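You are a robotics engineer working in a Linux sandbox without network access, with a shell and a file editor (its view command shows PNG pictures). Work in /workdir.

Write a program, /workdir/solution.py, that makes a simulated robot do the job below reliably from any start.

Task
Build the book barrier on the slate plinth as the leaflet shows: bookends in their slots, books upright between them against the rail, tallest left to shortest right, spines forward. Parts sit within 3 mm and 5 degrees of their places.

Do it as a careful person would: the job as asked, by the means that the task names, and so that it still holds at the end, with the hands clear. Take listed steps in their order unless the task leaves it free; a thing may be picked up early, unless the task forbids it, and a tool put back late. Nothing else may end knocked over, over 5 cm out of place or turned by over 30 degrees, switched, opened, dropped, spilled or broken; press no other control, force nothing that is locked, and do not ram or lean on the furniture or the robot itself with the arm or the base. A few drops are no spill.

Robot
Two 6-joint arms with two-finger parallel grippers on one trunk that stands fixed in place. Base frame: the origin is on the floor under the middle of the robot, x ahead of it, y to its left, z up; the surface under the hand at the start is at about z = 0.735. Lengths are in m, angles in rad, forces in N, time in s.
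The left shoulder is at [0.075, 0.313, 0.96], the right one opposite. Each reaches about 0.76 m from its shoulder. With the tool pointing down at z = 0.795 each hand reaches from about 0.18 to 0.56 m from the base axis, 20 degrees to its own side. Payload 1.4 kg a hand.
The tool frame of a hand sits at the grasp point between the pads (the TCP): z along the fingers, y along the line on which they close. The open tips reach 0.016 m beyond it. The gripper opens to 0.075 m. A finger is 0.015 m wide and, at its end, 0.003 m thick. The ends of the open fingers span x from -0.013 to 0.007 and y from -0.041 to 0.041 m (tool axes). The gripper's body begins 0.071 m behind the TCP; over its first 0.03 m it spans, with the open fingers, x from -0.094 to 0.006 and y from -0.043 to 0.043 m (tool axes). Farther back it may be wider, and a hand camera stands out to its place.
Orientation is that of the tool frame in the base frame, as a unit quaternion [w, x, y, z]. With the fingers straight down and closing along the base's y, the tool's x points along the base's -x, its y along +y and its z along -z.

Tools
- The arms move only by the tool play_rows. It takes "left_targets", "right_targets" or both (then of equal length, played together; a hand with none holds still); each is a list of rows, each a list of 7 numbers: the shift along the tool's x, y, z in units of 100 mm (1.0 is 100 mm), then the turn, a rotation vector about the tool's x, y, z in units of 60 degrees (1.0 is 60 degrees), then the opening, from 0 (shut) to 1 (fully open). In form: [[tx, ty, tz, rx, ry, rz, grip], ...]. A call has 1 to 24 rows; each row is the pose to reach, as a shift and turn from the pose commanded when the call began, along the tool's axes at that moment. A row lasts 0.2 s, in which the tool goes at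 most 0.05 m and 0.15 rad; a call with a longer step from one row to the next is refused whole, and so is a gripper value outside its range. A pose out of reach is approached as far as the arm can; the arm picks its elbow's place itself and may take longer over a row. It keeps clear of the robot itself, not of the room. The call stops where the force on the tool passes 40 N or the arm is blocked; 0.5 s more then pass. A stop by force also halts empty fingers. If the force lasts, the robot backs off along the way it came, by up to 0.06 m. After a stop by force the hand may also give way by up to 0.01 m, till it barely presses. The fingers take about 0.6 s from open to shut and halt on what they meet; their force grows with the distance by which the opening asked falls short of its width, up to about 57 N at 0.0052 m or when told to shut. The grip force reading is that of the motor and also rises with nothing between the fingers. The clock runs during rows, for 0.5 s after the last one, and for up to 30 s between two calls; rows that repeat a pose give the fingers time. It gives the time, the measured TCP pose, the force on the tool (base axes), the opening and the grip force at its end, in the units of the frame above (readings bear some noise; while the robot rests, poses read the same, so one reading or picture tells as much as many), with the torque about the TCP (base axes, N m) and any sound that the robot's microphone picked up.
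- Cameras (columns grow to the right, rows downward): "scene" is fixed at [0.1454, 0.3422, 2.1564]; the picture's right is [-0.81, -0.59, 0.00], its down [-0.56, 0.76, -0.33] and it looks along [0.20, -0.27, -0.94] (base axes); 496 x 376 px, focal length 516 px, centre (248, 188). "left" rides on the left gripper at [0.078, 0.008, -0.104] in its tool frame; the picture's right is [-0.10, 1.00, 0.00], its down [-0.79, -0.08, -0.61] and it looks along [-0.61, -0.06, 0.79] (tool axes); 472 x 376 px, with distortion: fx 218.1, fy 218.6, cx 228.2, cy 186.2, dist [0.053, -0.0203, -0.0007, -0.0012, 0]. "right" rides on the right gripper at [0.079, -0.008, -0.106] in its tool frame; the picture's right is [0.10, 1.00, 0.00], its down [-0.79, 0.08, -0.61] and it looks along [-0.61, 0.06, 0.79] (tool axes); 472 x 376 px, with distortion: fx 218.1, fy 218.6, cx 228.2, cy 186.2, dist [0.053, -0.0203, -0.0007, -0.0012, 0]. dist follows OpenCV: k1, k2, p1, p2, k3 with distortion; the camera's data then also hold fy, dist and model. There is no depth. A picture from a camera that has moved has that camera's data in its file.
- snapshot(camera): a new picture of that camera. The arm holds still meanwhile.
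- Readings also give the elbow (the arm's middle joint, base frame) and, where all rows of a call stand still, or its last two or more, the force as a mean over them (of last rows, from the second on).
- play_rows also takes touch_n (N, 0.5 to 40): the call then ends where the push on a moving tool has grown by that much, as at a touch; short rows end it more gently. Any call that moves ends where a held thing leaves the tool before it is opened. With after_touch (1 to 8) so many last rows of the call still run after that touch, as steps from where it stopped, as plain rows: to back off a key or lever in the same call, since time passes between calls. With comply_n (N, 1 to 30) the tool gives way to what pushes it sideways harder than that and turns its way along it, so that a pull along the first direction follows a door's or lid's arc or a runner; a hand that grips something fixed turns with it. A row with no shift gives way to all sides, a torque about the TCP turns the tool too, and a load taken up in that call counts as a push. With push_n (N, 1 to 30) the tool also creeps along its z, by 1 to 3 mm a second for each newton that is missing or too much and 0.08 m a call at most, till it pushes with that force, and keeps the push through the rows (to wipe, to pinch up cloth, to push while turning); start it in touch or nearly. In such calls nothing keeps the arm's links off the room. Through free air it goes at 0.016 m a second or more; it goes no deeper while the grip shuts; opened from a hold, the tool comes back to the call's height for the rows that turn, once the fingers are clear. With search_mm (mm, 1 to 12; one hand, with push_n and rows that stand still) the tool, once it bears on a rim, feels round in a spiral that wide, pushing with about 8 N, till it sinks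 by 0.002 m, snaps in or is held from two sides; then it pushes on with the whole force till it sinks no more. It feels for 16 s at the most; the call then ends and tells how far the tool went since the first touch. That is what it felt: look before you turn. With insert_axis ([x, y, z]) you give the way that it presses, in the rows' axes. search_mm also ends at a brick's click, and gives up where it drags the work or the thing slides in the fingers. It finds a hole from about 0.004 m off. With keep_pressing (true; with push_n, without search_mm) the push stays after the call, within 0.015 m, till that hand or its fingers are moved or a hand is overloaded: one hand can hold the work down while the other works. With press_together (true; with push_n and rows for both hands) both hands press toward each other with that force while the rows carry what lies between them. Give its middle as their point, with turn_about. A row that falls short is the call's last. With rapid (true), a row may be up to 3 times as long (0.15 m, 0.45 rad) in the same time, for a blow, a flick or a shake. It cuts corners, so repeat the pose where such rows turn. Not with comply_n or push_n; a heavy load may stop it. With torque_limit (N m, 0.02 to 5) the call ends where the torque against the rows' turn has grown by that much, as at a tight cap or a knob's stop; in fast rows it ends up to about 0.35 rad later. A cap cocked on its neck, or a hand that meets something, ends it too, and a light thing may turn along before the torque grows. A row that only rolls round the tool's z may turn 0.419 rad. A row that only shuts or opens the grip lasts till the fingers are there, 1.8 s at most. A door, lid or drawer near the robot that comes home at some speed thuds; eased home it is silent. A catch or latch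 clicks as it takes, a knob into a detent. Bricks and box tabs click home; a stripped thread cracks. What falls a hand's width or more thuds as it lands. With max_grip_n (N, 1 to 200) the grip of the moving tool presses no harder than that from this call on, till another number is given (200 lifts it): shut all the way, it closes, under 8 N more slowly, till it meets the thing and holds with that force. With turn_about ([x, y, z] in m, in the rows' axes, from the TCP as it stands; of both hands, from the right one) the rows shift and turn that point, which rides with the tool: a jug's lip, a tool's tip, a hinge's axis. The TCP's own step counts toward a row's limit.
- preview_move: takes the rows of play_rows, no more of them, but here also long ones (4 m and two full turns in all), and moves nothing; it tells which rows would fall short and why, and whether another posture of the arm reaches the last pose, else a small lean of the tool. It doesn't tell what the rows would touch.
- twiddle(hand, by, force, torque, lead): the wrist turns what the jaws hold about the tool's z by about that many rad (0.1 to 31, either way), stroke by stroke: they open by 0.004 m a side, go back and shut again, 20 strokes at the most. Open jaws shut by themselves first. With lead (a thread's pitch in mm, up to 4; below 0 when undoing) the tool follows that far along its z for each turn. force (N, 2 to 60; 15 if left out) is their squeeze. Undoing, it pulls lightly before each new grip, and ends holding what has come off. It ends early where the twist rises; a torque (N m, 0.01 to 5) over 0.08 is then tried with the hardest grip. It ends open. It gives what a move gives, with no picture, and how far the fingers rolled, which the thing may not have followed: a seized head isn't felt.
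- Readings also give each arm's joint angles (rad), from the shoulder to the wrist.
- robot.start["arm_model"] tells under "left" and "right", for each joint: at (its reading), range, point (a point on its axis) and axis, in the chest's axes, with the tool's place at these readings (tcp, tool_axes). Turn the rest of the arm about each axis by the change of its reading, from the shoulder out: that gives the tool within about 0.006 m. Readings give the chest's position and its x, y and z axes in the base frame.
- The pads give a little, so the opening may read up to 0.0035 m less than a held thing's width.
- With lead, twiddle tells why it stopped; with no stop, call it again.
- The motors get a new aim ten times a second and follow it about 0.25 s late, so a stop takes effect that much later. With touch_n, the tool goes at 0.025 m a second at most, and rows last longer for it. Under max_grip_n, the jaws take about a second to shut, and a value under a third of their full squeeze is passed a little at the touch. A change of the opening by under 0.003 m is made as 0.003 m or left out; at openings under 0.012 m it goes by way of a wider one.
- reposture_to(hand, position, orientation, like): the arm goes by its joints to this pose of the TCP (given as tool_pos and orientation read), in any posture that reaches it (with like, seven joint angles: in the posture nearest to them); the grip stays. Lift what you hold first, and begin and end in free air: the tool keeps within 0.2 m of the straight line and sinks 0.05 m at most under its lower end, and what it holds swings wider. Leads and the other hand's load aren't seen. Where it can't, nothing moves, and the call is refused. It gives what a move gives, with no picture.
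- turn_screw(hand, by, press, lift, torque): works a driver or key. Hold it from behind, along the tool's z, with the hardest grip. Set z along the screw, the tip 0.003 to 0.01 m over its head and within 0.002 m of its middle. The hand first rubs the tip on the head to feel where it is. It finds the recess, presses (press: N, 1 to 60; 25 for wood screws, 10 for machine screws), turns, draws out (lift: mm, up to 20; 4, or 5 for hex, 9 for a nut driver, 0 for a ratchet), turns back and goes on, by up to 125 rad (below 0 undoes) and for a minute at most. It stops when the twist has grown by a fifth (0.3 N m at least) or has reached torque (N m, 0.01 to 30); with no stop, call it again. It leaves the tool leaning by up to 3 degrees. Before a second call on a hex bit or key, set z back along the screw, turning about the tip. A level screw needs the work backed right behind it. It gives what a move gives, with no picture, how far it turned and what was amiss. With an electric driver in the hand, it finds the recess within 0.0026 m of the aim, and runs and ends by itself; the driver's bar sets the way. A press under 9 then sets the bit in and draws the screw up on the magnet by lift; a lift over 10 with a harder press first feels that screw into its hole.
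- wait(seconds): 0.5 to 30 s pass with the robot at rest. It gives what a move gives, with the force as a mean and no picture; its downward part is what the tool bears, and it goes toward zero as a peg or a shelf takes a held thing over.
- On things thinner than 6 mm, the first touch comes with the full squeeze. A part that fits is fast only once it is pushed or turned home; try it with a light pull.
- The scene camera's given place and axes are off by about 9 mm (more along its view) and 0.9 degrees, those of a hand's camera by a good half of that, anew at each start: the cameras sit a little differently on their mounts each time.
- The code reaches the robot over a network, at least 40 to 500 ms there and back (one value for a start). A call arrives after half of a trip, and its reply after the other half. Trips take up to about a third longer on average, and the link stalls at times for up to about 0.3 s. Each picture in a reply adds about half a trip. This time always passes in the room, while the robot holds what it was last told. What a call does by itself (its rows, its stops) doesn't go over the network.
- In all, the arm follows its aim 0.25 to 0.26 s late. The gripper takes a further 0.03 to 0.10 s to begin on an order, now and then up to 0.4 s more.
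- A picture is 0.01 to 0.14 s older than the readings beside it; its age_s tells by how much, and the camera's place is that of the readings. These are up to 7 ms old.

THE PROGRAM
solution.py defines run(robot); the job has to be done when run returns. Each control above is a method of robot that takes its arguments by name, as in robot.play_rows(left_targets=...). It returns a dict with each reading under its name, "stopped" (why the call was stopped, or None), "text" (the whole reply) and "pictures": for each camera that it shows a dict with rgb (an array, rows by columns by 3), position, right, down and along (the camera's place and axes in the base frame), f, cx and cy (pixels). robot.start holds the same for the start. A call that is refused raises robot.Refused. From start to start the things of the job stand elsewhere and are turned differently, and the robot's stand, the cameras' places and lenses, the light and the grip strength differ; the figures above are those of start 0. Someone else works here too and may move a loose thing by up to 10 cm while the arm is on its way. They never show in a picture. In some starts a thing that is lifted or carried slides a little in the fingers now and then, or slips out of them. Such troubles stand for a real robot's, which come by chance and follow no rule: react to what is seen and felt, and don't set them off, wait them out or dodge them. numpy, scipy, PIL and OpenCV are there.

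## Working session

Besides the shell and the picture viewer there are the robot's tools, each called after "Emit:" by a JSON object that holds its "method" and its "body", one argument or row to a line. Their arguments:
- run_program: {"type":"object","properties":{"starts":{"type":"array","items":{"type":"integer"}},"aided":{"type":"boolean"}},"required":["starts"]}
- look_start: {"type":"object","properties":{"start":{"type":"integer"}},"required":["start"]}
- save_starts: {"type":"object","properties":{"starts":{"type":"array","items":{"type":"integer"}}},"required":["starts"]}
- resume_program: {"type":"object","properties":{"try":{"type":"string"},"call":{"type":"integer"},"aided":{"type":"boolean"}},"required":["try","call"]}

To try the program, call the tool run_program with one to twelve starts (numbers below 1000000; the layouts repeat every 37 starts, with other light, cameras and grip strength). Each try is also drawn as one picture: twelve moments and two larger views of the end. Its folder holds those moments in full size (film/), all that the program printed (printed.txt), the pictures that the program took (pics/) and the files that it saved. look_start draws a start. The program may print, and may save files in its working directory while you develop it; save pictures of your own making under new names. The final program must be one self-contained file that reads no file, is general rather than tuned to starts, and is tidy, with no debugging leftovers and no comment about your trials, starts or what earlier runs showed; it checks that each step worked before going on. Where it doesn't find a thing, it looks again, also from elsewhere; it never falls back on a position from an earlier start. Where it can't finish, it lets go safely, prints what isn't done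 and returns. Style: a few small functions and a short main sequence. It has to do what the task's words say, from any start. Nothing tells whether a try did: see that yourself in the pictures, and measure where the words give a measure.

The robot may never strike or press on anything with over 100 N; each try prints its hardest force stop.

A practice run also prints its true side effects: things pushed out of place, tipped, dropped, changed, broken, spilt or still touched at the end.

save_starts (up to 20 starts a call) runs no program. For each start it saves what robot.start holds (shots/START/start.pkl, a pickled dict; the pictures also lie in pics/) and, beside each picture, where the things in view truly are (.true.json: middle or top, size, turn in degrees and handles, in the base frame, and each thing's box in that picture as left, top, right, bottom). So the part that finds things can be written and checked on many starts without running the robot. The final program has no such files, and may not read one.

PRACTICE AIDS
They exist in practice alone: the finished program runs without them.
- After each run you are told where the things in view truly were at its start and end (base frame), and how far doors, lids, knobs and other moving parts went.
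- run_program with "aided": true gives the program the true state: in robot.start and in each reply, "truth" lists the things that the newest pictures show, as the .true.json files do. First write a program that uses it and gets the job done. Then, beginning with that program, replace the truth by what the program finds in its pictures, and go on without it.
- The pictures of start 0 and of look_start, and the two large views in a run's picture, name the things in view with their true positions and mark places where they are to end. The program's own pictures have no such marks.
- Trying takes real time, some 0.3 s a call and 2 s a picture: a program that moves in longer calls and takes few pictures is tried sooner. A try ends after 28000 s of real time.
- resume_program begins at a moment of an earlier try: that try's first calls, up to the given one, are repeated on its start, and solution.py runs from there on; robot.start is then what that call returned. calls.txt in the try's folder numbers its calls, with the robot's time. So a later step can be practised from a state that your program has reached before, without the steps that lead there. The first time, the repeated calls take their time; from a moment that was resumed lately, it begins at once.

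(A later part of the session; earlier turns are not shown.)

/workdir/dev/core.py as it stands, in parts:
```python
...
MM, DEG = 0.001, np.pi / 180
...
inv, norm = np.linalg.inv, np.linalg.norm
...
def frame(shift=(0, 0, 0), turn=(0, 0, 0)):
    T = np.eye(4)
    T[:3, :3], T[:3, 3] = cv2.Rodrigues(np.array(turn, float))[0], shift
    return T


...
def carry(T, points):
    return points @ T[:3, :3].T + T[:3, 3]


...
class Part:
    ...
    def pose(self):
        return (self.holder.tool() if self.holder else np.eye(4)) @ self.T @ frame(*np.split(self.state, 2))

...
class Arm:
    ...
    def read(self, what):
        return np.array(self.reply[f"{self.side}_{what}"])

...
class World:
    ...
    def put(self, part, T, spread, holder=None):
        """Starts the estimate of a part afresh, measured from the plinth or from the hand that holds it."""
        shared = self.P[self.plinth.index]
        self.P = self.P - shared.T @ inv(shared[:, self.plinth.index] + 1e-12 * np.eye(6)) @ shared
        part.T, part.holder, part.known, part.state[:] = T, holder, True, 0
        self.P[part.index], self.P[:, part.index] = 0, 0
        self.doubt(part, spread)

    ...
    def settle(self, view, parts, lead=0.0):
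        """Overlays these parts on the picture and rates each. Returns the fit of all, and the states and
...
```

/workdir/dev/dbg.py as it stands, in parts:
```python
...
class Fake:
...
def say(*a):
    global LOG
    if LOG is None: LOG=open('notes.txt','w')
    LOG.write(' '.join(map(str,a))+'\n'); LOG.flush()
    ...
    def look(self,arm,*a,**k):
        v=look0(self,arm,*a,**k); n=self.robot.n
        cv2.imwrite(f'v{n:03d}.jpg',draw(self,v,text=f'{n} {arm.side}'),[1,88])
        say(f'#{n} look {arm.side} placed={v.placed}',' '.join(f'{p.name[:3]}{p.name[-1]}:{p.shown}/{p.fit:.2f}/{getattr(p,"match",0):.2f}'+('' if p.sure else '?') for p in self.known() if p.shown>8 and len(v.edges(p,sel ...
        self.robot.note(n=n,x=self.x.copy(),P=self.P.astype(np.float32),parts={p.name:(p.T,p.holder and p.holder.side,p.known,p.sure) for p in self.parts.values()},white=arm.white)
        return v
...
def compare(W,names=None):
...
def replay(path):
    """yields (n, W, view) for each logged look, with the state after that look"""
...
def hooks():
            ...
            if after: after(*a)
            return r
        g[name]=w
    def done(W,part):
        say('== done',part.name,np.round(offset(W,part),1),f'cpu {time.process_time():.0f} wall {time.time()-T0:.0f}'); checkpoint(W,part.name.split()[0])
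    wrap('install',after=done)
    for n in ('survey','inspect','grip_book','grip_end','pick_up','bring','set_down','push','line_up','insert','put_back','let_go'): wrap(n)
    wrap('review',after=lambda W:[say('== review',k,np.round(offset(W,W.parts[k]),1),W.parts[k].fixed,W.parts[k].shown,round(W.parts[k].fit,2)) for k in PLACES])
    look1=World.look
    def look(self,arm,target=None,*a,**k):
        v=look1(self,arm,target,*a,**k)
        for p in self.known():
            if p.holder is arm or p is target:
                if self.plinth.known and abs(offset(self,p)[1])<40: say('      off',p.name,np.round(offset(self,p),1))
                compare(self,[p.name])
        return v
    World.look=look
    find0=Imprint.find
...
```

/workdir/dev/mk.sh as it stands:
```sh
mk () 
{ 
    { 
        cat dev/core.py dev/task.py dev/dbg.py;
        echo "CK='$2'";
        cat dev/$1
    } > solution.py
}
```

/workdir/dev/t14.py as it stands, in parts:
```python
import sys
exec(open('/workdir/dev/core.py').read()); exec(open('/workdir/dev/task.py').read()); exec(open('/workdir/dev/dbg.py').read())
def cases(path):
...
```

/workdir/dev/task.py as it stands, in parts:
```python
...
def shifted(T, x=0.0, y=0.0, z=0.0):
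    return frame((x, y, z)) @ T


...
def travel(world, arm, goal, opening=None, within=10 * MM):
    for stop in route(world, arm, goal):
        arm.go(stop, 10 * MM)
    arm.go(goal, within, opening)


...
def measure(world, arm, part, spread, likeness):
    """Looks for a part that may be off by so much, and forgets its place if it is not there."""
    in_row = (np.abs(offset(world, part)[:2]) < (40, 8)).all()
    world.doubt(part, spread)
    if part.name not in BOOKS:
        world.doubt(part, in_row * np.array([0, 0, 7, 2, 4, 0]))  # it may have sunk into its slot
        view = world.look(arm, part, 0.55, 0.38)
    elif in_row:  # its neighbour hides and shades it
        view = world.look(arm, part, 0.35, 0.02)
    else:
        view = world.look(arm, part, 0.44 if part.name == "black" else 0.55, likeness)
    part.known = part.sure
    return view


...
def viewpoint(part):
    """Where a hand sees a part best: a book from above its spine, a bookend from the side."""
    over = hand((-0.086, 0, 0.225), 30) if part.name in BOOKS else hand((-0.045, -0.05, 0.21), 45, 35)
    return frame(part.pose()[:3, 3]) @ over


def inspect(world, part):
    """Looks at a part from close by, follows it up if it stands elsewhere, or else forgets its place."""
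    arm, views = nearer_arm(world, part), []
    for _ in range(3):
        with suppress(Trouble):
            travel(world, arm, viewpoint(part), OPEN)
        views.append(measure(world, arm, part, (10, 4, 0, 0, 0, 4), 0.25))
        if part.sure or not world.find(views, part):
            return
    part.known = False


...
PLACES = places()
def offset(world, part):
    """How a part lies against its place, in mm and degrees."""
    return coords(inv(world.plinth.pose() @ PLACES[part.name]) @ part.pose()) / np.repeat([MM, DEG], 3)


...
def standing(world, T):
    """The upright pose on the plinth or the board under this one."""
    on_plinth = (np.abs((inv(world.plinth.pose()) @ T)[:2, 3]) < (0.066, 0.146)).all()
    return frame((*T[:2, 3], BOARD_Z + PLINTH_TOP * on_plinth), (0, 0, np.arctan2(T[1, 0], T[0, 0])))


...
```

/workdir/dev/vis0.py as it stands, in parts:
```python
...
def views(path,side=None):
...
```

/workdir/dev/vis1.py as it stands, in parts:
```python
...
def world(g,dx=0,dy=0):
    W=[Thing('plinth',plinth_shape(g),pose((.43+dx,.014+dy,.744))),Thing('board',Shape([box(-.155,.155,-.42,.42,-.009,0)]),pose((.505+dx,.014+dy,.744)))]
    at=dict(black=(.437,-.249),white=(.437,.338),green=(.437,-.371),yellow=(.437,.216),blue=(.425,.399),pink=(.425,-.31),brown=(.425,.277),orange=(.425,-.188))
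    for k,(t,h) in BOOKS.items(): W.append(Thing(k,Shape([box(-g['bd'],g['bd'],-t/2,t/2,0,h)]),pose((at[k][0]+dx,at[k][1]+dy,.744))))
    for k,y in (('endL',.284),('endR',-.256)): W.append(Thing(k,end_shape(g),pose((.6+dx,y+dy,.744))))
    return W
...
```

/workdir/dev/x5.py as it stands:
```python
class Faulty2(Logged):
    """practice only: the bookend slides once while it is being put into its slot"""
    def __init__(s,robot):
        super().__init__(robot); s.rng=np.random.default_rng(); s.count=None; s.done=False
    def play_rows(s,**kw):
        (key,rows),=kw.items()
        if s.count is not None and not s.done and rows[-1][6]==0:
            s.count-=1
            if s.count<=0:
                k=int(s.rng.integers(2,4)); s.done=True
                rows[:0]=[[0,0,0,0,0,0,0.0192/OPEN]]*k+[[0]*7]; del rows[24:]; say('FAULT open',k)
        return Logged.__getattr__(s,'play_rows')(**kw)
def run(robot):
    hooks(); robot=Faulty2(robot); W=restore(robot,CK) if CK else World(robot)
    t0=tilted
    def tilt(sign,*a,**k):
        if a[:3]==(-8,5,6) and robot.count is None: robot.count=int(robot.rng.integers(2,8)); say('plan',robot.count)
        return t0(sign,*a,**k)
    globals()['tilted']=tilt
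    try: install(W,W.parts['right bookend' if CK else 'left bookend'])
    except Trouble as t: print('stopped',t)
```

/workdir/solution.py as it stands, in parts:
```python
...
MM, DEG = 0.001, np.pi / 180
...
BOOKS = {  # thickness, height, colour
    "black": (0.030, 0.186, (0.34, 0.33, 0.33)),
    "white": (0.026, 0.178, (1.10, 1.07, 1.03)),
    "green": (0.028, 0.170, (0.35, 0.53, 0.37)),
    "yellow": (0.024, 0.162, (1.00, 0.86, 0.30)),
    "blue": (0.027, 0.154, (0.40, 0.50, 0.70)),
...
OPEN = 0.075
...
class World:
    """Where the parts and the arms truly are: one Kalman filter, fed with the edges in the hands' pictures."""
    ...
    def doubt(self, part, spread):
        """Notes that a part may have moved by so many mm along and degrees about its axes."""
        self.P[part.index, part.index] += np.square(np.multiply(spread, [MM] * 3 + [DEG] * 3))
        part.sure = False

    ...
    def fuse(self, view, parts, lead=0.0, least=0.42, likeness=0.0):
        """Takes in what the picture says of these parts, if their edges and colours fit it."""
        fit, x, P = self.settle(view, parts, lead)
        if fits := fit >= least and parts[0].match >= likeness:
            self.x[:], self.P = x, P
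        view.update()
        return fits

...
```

```bash
cd /workdir && for d in runs/042_start10{2,4,5,7}; do echo $d; awk '/FAULT/{f=1} f' $d/notes.txt | grep -E "^>>|^!!|left bookend: est|PRINT|look" | head -24 | cut -c1-190; done
```

```text
runs/042_start102
!! insert the left bookend has slipped in the fingers
PRINT Starting over with the left bookend: the left bookend has slipped in the fingers.
>> put_back left bookend
>> let_go left bookend
>> inspect left bookend
#64 look left placed=True plih:38/0.79/0.40 whie:106/0.67/0.60 yelw:131/0.68/0.62 blue:74/0.79/0.49 bron:71/0.73/0.41 lefd:107/0.67/0.75
      left bookend: est [  1.3 121.3 108.8] rot [-1.7  3.4  2.7]  true [ -5. 120.  93.] yaw 0.0 tilt 0  diff [ 6.3  1.3 15.8]
>> grip_end left bookend
#67 look left placed=True plih:102/0.81/0.59 whie:33/0.70/0.38 yelw:141/0.69/0.70 bron:72/0.78/0.53 lefd:121/0.79/0.69
      left bookend: est [  6.4 120.  113.7] rot [0.6 8.7 1.2]  true [ -5. 120.  93.] yaw 0.0 tilt 0  diff [11.4 -0.  20.7]
>> pick_up left bookend
#70 look left placed=True plih:95/0.82/0.56 yelw:136/0.63/0.60 bron:38/0.80/0.66 lefd:102/0.64/0.71?
      left bookend: est [  6.2 120.4 113.3] rot [0.4 8.7 1.3]  true [ -5. 120.  93.] yaw 0.0 tilt 0  diff [11.2  0.4 20.3]
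#72 look left placed=True plih:94/0.80/0.65 yelw:134/0.68/0.59 bron:47/0.72/0.56 lefd:102/0.69/0.70?
      left bookend: est [  3.4 119.7 126.3] rot [0.5 9.2 1. ]  true [ -6. 119. 105.] yaw 0.0 tilt 1  diff [ 9.4  0.7 21.3]
>> insert left bookend
>> bring left bookend
#74 look left placed=True plih:87/0.82/0.61 whie:14/0.90/0.38 yelw:120/0.69/0.60 bron:61/0.70/0.59 lefd:100/0.79/0.65?
      left bookend: est [ -0.2 121.2 145.8] rot [1.  7.  0.9]  true [-10. 121. 125.] yaw 0.0 tilt 1  diff [ 9.8  0.2 20.8]
#76 look left placed=True plih:92/0.87/0.59 whie:14/0.96/0.73 yelw:131/0.69/0.58 bron:64/0.76/0.59 lefd:102/0.77/0.71?
      left bookend: est [ -3.3 122.8 138.8] rot [1.3 4.9 0.9]  true [-14. 123. 118.] yaw 0.0 tilt 1  diff [10.7 -0.2 20.8]
#78 look left placed=True plih:87/0.91/0.59 whie:23/0.88/0.21 yelw:141/0.74/0.58 bron:78/0.77/0.57 lefd:100/0.79/0.65?
      left bookend: est [ -9.5 134.6 135. ] rot [1.1 3.5 0.3]  true [-21. 134. 114.] yaw 0.0 tilt 1  diff [11.5  0.6 21. ]
#80 look left placed=True plih:85/0.86/0.58 whie:28/0.79/0.19 yelw:141/0.76/0.62 bron:89/0.82/0.64 lefd:102/0.76/0.68?
runs/042_start104
!! insert the left bookend has slipped in the fingers
PRINT Starting over with the left bookend: the left bookend has slipped in the fingers.
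>> put_back left bookend
>> let_go left bookend
>> inspect left bookend
#62 look left placed=True plih:32/0.84/0.40 whie:108/0.73/0.47 yelw:134/0.68/0.56 blue:73/0.85/0.45 bron:71/0.82/0.38 lefd:104/0.64/0.76
      left bookend: est [  4.5 122.7 106.5] rot [0.  0.  2.4]  true [ -6. 119.  93.] yaw 0.0 tilt 0  diff [10.5  3.7 13.5]
>> grip_end left bookend
#65 look left placed=True plih:96/0.74/0.41 whie:29/0.84/0.23 yelw:140/0.71/0.63 bron:54/0.71/0.44 lefd:124/0.85/0.73
      left bookend: est [  1.4 118.8 108.1] rot [-0.2 -1.1  0.2]  true [ -6. 119.  93.] yaw 0.0 tilt 0  diff [ 7.4 -0.2 15.1]
>> pick_up left bookend
#68 look left placed=True plih:88/0.78/0.52 yelw:134/0.84/0.62 lefd:99/0.80/0.69?
      left bookend: est [  1.4 119.3 107.2] rot [-0.4 -1.2 -0. ]  true [ -6. 120.  93.] yaw 0.0 tilt 0  diff [ 7.4 -0.7 14.2]
#70 look left placed=True plih:84/0.79/0.67 yelw:133/0.74/0.58 bron:19/0.78/0.29 lefd:100/0.80/0.67?
      left bookend: est [  1.1 118.9 118.5] rot [-0.4 -1.4  0. ]  true [ -5. 119. 104.] yaw 0.0 tilt 0  diff [ 6.1 -0.1 14.5]
>> insert left bookend
>> bring left bookend
#72 look left placed=True whie:10/0.99/0.00 yelw:91/0.68/0.44 bron:40/0.78/0.42 lefd:99/0.84/0.71?
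      left bookend: est [  5.1 118.6 157.3] rot [-0.3 -2.   0.2]  true [  0. 119. 143.] yaw 0.0 tilt 1  diff [ 5.1 -0.4 14.3]
#74 look left placed=True plih:49/0.92/0.83 whie:32/0.87/0.29 yelw:86/0.80/0.39 bron:47/0.72/0.52 lefd:99/0.82/0.58?
      left bookend: est [ -2.6 145.6 165.4] rot [0.1 2.1 0.1]  true [-10. 146. 152.] yaw 0.0 tilt 4  diff [ 7.4 -0.4 13.4]
#76 look left placed=True plih:71/0.83/0.74 whie:28/0.85/0.21 yelw:116/0.82/0.46 bron:75/0.83/0.50 lefd:99/0.83/0.70?
      left bookend: est [ -2.4 146.1 137.3] rot [-0.   1.8  0.1]  true [ -9. 147. 124.] yaw 0.0 tilt 4  diff [ 6.6 -0.9 13.3]
#78 look left placed=True plih:79/0.79/0.52 whie:27/0.88/0.42 yelw:134/0.79/0.46 bron:82/0.85/0.55 lefd:100/0.81/0.74?
runs/042_start105
!! insert the left bookend has slipped in the fingers
PRINT Starting over with the left bookend: the left bookend has slipped in the fingers.
>> put_back left bookend
>> let_go left bookend
>> inspect left bookend
#58 look left placed=True plih:39/0.87/0.31 whie:116/0.78/0.50 yelw:105/0.84/0.69 blue:75/0.79/0.50 bron:78/0.86/0.53 lefd:106/0.25/0.72?
      left bookend: est [ 10.1 127.8 106.5] rot [0.  0.  1.2]  true [ -4. 119. 100.] yaw 0.0 tilt 10  diff [14.1  8.8  6.5]
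#60 look left placed=True plih:12/0.28/0.63 whie:77/0.62/0.21 yelw:146/0.70/0.51 bron:44/0.43/0.29 lefd:109/0.24/0.76?
      left bookend: est [ 75.4 156.9  82.5] rot [ 0.   0.  -9.8]  true [ -4. 119. 100.] yaw 0.0 tilt 10  diff [ 79.4  37.9 -17.5]
#63 look left placed=True plih:52/0.81/0.50 whie:121/0.77/0.46 yelw:113/0.77/0.65 blue:73/0.76/0.47 bron:70/0.85/0.55 lefd:110/0.67/0.78
      left bookend: est [  3.9 118.8 113.7] rot [0.7 9.6 1.4]  true [ -4. 119. 100.] yaw 0.0 tilt 10  diff [ 7.9 -0.2 13.7]
>> grip_end left bookend
#66 look left placed=True plih:100/0.88/0.55 whie:22/0.87/0.22 yelw:135/0.69/0.60 bron:73/0.83/0.58 lefd:78/0.86/0.80
      left bookend: est [  0.6 120.1 107.8] rot [0.7 9.4 2.2]  true [ -4. 119. 100.] yaw 0.0 tilt 10  diff [4.6 1.1 7.8]
>> pick_up left bookend
#70 look left placed=True plih:96/0.84/0.55 yelw:135/0.68/0.47 bron:37/0.77/0.48 lefd:95/0.86/0.83?
      left bookend: est [  0.3 118.7 107.9] rot [0.5 9.4 1.6]  true [ -3. 119. 100.] yaw 1.0 tilt 10  diff [ 3.3 -0.3  7.9]
#72 look left placed=True plih:91/0.83/0.48 yelw:134/0.69/0.49 bron:45/0.79/0.47 lefd:94/0.84/0.85?
      left bookend: est [  1.2 117.  121. ] rot [0.2 9.2 1.4]  true [ -1. 117. 112.] yaw 1.0 tilt 9  diff [2.2 0.  9. ]
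>> insert left bookend
>> bring left bookend
#74 look left placed=True plih:89/0.86/0.52 yelw:119/0.67/0.43 bron:48/0.76/0.51 lefd:96/0.82/0.80?
      left bookend: est [  3.2 116.2 135.7] rot [0.1 9.  1.4]  true [  1. 116. 127.] yaw 1.0 tilt 8  diff [2.2 0.2 8.7]
#76 look left placed=True plih:82/0.86/0.46 whie:15/0.99/0.57 yelw:118/0.70/0.47 bron:62/0.76/0.50 lefd:95/0.85/0.82?
runs/042_start107
!! insert the left bookend has slipped in the fingers
PRINT Starting over with the left bookend: the left bookend has slipped in the fingers.
>> put_back left bookend
>> let_go left bookend
>> inspect left bookend
#63 look left placed=True plih:32/0.83/0.45 whie:108/0.67/0.47 yelw:134/0.63/0.57 blue:46/0.85/0.35 bron:71/0.80/0.40 lefd:105/0.59/0.76
      left bookend: est [  3.2 122.9 106.5] rot [0.  0.  2.7]  true [ -6. 119.  93.] yaw 0.0 tilt 0  diff [ 9.2  3.9 13.5]
>> grip_end left bookend
#66 look left placed=True plih:104/0.78/0.55 whie:22/0.90/0.14 yelw:146/0.62/0.68 bron:41/0.65/0.23 lefd:90/0.74/0.69
      left bookend: est [  3.4 120.5 119.4] rot [0.9 1.1 2.8]  true [ -6. 119.  93.] yaw 0.0 tilt 0  diff [ 9.4  1.5 26.4]
>> pick_up left bookend
#69 look left placed=True plih:91/0.83/0.54 yelw:124/0.73/0.47 bron:12/0.55/0.08 lefd:71/0.90/0.59?
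      left bookend: est [  3.8 120.4 119.9] rot [0.6 1.1 2.6]  true [ -6. 120.  93.] yaw 0.0 tilt 0  diff [ 9.8  0.4 26.9]
#71 look left placed=True plih:93/0.85/0.39 yelw:129/0.68/0.60 bron:20/0.64/0.43 lefd:69/0.80/0.74?
      left bookend: est [  0.3 119.9 126.5] rot [ 1.  -0.5  2.5]  true [ -7. 119.  98.] yaw 1.0 tilt 2  diff [ 7.3  0.9 28.5]
>> insert left bookend
>> bring left bookend
!! bring stopped in row 3 (left hand): the held thing left the tool; the commanded pose is now the measured one
!! insert stopped in row 3 (left hand): the held thing left the tool; the commanded pose is now the measured one
PRINT Starting over with the left bookend: stopped in row 3 (left hand): the held thing left the tool; the commanded pose is now the measured one.
>> put_back left bookend
>> let_go left bookend
>> inspect left bookend
#76 look left placed=False plih:32/0.71/0.21 whie:107/0.20/0.08 yelw:131/0.14/0.46 blue:51/0.18/0.00 bron:70/0.35/0.08 lefd:97/0.28/0.13?
```

```bash
cd /workdir && cat > dev/a26.py <<'EOF'
"""seated hypothesis on the looks after a fault"""
import sys,glob,re
exec(open('/workdir/dev/core.py').read()); exec(open('/workdir/dev/task.py').read()); exec(open('/workdir/dev/dbg.py').read())
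for d in sorted(glob.glob('/workdir/runs/042_start*')):
    L=open(d+'/notes.txt').read().splitlines(); want={}; cur=None; on=False
    for i,l in enumerate(L):
        if 'FAULT' in l: on=True
        if l.startswith('>> '): cur=l
        if on and l.startswith('#') and ' look ' in l and cur.split()[1] in('inspect','grip_end') and 'bookend' in cur:
            tr=[x for x in L[i+1:i+3] if 'bookend: est' in x]
            want[int(l.split()[0][1:])]=(cur.split()[1],tr[0].split('true')[1] if tr else '')
    want=dict(list(want.items())[:3]); print(d[-12:])
    for n,W,v in replay(d):
        if n not in want: continue
        e=W.parts['left bookend']
        if not e.known: print('  ',n,'unknown',want[n]); continue
        f0=W.settle(v,[e])[0]; s0=e.shown; out=f'{f0:.2f}/{s0}'
        for name,T,sp in (('seat',PLACES[e.name],(0.4,0.4,0.4,0.4,0.4,0.4)),('top',shifted(PLACES[e.name],z=0.013),(10,4,0,0,0,4)),
                          ('half',shifted(PLACES[e.name],-0.012,0,0.0075)@frame(turn=(0,9.5*DEG,0)),(8,0.5,0.5,1,0.7,1))):
            W.put(e,W.plinth.pose()@T,sp); f,x,P=W.settle(v,[e]); keep=W.x.copy(); W.x[:]=x
            c=carry(inv(W.plinth.pose())@e.pose(),np.array([0,0,0.0825]))*1000; W.x[:]=keep
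            out+=f'  {name} {f:.2f}/{e.shown}/{e.match:.2f} {np.round(c)}'
        print('  ',n,want[n][0][:4],out,'|',want[n][1][:40])
EOF
python dev/a26.py
```

```text
042_start100
   59 insp 0.75/96  seat 0.21/94/0.54 [ -4. 119.  94.]  top 0.44/101/0.50 [-11. 110. 107.]  half 0.87/97/0.51 [ -5. 119. 100.] |  [ -5. 119. 100.] yaw 0.0 tilt 10  diff 
   62 grip 0.77/112  seat 0.66/109/0.73 [ -5. 120.  94.]  top 0.45/123/0.67 [-12. 121. 107.]  half 0.85/115/0.71 [-11. 120. 101.] |  [ -5. 119. 100.] yaw 0.0 tilt 10  diff 
042_start101
   63 insp 0.91/94  seat 0.85/94/0.88 [ -5. 119.  94.]  top 0.67/104/0.80 [ -3. 118. 107.]  half 0.51/97/0.88 [  7. 125.  98.] |  [ -6. 119.  93.] yaw 0.0 tilt 0  diff [
   66 grip 0.89/82  seat 0.85/82/0.72 [ -5. 119.  94.]  top 0.81/89/0.74 [ -3. 119. 107.]  half 0.89/76/0.74 [ -5. 119. 100.] |  [ -6. 119.  93.] yaw 0.0 tilt 0  diff [
042_start102
   64 insp 0.66/108  seat 0.83/95/0.86 [ -5. 120.  94.]  top 0.59/106/0.74 [  3. 123. 107.]  half 0.24/100/0.75 [ -9. 120. 101.] |  [ -5. 120.  93.] yaw 0.0 tilt 0  diff [
   67 grip 0.80/123  seat 0.89/79/0.86 [ -5. 119.  94.]  top 0.74/83/0.70 [ -3. 120. 107.]  half 0.86/79/0.82 [ -9. 119. 100.] |  [ -5. 120.  93.] yaw 0.0 tilt 0  diff [
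   100 insp 0.11/109  seat 0.10/90/0.03 [ -5. 120.  94.]  top 0.20/100/0.01 [ -9. 134. 107.]  half 0.08/95/0.01 [ -6. 120. 100.] |  [-6. 43. 33.] yaw 72.0 tilt 90  diff [5
042_start103
   75 insp 0.91/96  seat 0.18/50/0.01 [ -4. 118.  93.]  top 0.58/52/0.01 [-19. 129. 107.]  half 0.24/62/0.02 [ -9. 116. 101.] |  [129. 154.  82.] yaw 0.0 tilt 0  diff [
   79 grip 0.86/121  seat 0.00/10/0.22 [ -5. 119.  94.]  top 0.00/11/0.12 [ -5. 119. 107.]  half 0.00/0/0.10 [-16. 119. 102.] |  [129. 154.  82.] yaw 0.0 tilt 0  diff [
042_start104
   62 insp 0.64/105  seat 0.89/95/0.88 [ -4. 119.  94.]  top 0.64/105/0.77 [  3. 122. 107.]  half 0.28/99/0.64 [-12. 119. 101.] |  [ -6. 119.  93.] yaw 0.0 tilt 0  diff [
   65 grip 0.86/124  seat 0.89/113/0.80 [ -5. 119.  94.]  top 0.81/124/0.72 [ -1. 119. 107.]  half 0.88/113/0.77 [ -8. 119. 101.] |  [ -6. 119.  93.] yaw 0.0 tilt 0  diff [
   185 insp 0.92/98  seat 0.22/57/0.00 [ -4. 119.  93.]  top 0.63/41/0.00 [-19. 121. 107.]  half 0.31/65/0.00 [-12. 117. 102.] |  [105. 155.  82.] yaw 0.0 tilt 0  diff [
042_start105
   58 insp 0.25/106  seat 0.29/90/0.80 [ -5. 119.  94.]  top 0.40/96/0.76 [ -7. 109. 107.]  half 0.87/94/0.88 [ -2. 119. 100.] |  [ -4. 119. 100.] yaw 0.0 tilt 10  diff 
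   60 insp 0.24/109  seat 0.29/92/0.82 [ -4. 118.  94.]  top 0.21/106/0.72 [  1. 116. 107.]  half 0.91/98/0.88 [ -2. 119. 100.] |  [ -4. 119. 100.] yaw 0.0 tilt 10  diff 
   63 insp 0.70/107  seat 0.22/93/0.72 [ -5. 120.  94.]  top 0.22/101/0.73 [ 17. 125. 107.]  half 0.88/98/0.90 [ -2. 119. 100.] |  [ -4. 119. 100.] yaw 0.0 tilt 10  diff 
042_start106
   56 insp 0.70/94  seat 0.28/89/0.78 [ -5. 119.  94.]  top 0.41/96/0.75 [ -6. 111. 107.]  half 0.81/93/0.85 [ -1. 120. 100.] |  [ -2. 120. 100.] yaw 0.0 tilt 9  diff [
   59 grip 0.84/83  seat 0.73/112/0.73 [ -5. 120.  94.]  top 0.58/88/0.65 [-11. 120. 107.]  half 0.87/117/0.73 [ -5. 120. 101.] |  [ -2. 120. 100.] yaw 0.0 tilt 9  diff [
042_start107
   63 insp 0.59/105  seat 0.87/94/0.89 [ -5. 120.  94.]  top 0.59/104/0.74 [  4. 123. 107.]  half 0.38/99/0.85 [  4. 126.  99.] |  [ -6. 119.  93.] yaw 0.0 tilt 0  diff [
   66 grip 0.75/89  seat 0.84/81/0.73 [ -5. 119.  94.]  top 0.70/86/0.72 [  1. 119. 107.]  half 0.89/79/0.69 [ -7. 119. 101.] |  [ -6. 119.  93.] yaw 0.0 tilt 0  diff [
   76 insp 0.27/98  seat 0.13/93/0.17 [ -5. 119.  93.]  top 0.17/101/0.12 [ 19. 123. 107.]  half 0.16/102/0.12 [  3. 121.  99.] |  [  6. 190.  45.] yaw -12.0 tilt 81  dif
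042_start108
   60 insp 0.91/93  seat 0.89/95/0.81 [ -5. 120.  94.]  top 0.64/100/0.72 [  3. 122. 107.]  half 0.43/97/0.78 [  4. 125.  98.] |  [ -6. 119.  93.] yaw 0.0 tilt 0  diff [
   63 grip 0.91/84  seat 0.87/83/0.68 [ -5. 119.  94.]  top 0.82/88/0.67 [ -3. 119. 107.]  half 0.89/78/0.68 [ -6. 119. 100.] |  [ -6. 119.  93.] yaw 0.0 tilt 0  diff [
042_start109
   57 insp 0.23/100  seat 0.10/88/0.02 [ -4. 118.  93.]  top 0.16/96/0.02 [-21. 120. 107.]  half 0.16/93/0.02 [-21. 119. 103.] |  [-2. 36. 33.] yaw 80.0 tilt 90  diff [1
042_start110
   62 insp 0.71/105  seat 0.91/95/0.63 [ -5. 120.  94.]  top 0.64/105/0.53 [  4. 123. 107.]  half 0.31/96/0.53 [-11. 119. 101.] |  [ -5. 119.  93.] yaw 0.0 tilt 0  diff [
   65 grip 0.78/126  seat 0.89/78/0.86 [ -4. 119.  94.]  top 0.45/84/0.74 [-13. 119. 107.]  half 0.89/77/0.81 [ -9. 119. 100.] |  [ -5. 119.  93.] yaw 0.0 tilt 0  diff [
   131 insp 0.64/98  seat 0.26/96/0.63 [ -6. 120.  93.]  top 0.22/102/0.49 [ 13. 131. 107.]  half 0.83/98/0.58 [-17. 118. 102.] |  [-16. 119. 101.] yaw 0.0 tilt 12  diff 
042_start111
   63 insp 0.64/103  seat 0.89/94/0.91 [ -5. 119.  94.]  top 0.66/102/0.78 [  1. 121. 107.]  half 0.20/97/0.74 [-10. 119. 101.] |  [ -5. 119.  93.] yaw 0.0 tilt 0  diff [
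   66 grip 0.80/85  seat 0.86/79/0.77 [ -5. 119.  94.]  top 0.63/85/0.70 [  3. 119. 107.]  half 0.91/76/0.74 [ -6. 119. 101.] |  [ -5. 119.  93.] yaw 0.0 tilt 0  diff [
   73 insp 0.57/103  seat 0.83/86/0.91 [ -4. 119.  94.]  top 0.65/90/0.84 [ -6. 116. 107.]  half 0.39/88/0.88 [  5. 124.  98.] |  [ -5. 119.  93.] yaw 0.0 tilt 0  diff [
```

```bash
cd /workdir && cp dev/task.py dev/task_042.py && python - <<'EOF'
p='dev/task.py'; s=open(p).read()
s=s.replace("""    if part.name not in BOOKS:
        world.doubt(part, in_row * np.array([0, 0, 7, 2, 4, 0]))  # it may have sunk into its slot
        view = world.look(arm, part, 0.55, 0.38)
""","""    if part.name not in BOOKS:
        view = world.look(arm, part, 0.55, 0.38)
""")
s=s.replace('''def inspect(world, part):
''','''def sunk(world, arm, end):
    """Whether a bookend near its slot shows in it: seated, or with one end of its foot on the rim."""
    if (np.abs(offset(world, end)[:2]) > (40, 15)).any():
        return False
    pose, view = end.pose(), world.look(arm)
    for x, z, pitch in ((0, 0, 0), (-12, 7.4, 9.5), (4, 6.7, -8.6)):
        stance = PLACES[end.name] @ frame((x * MM, 0, z * MM), (0, pitch * DEG, 0))
        world.put(end, world.plinth.pose() @ stance, (0.4 + 0.6 * abs(x), 0.4, 0.4, 0.6, 0.6, 0.6))
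        end.sure = world.fuse(view, [end], least=0.73, likeness=0.38)
        if end.sure:
            return True
    world.put(end, standing(world, pose), (2, 1, 0, 0, 0, 1))
    return False


def inspect(world, part):
''')
s=s.replace('''            travel(world, arm, viewpoint(part), OPEN)
        views.append(''','''            travel(world, arm, viewpoint(part), OPEN)
        if part.name not in BOOKS and sunk(world, arm, part):
            return
        views.append(''')
open(p,'w').write(s)
p='dev/dbg.py'; s=open(p).read()
s=s.replace("""    look1=World.look
""","""    sunk0=sunk
    def snk(W,arm,e):
        r=sunk0(W,arm,e)
        if abs(offset(W,e)[1])<40: say('      sunk',r,round(e.fit,2),np.round(offset(W,e),1)); compare(W,[e.name])
        return r
    g['sunk']=snk
    look1=World.look
""")
open(p,'w').write(s)
EOF
source dev/mk.sh; mk x5.py ''; python -m py_compile solution.py && echo ok
```

```text
ok
```

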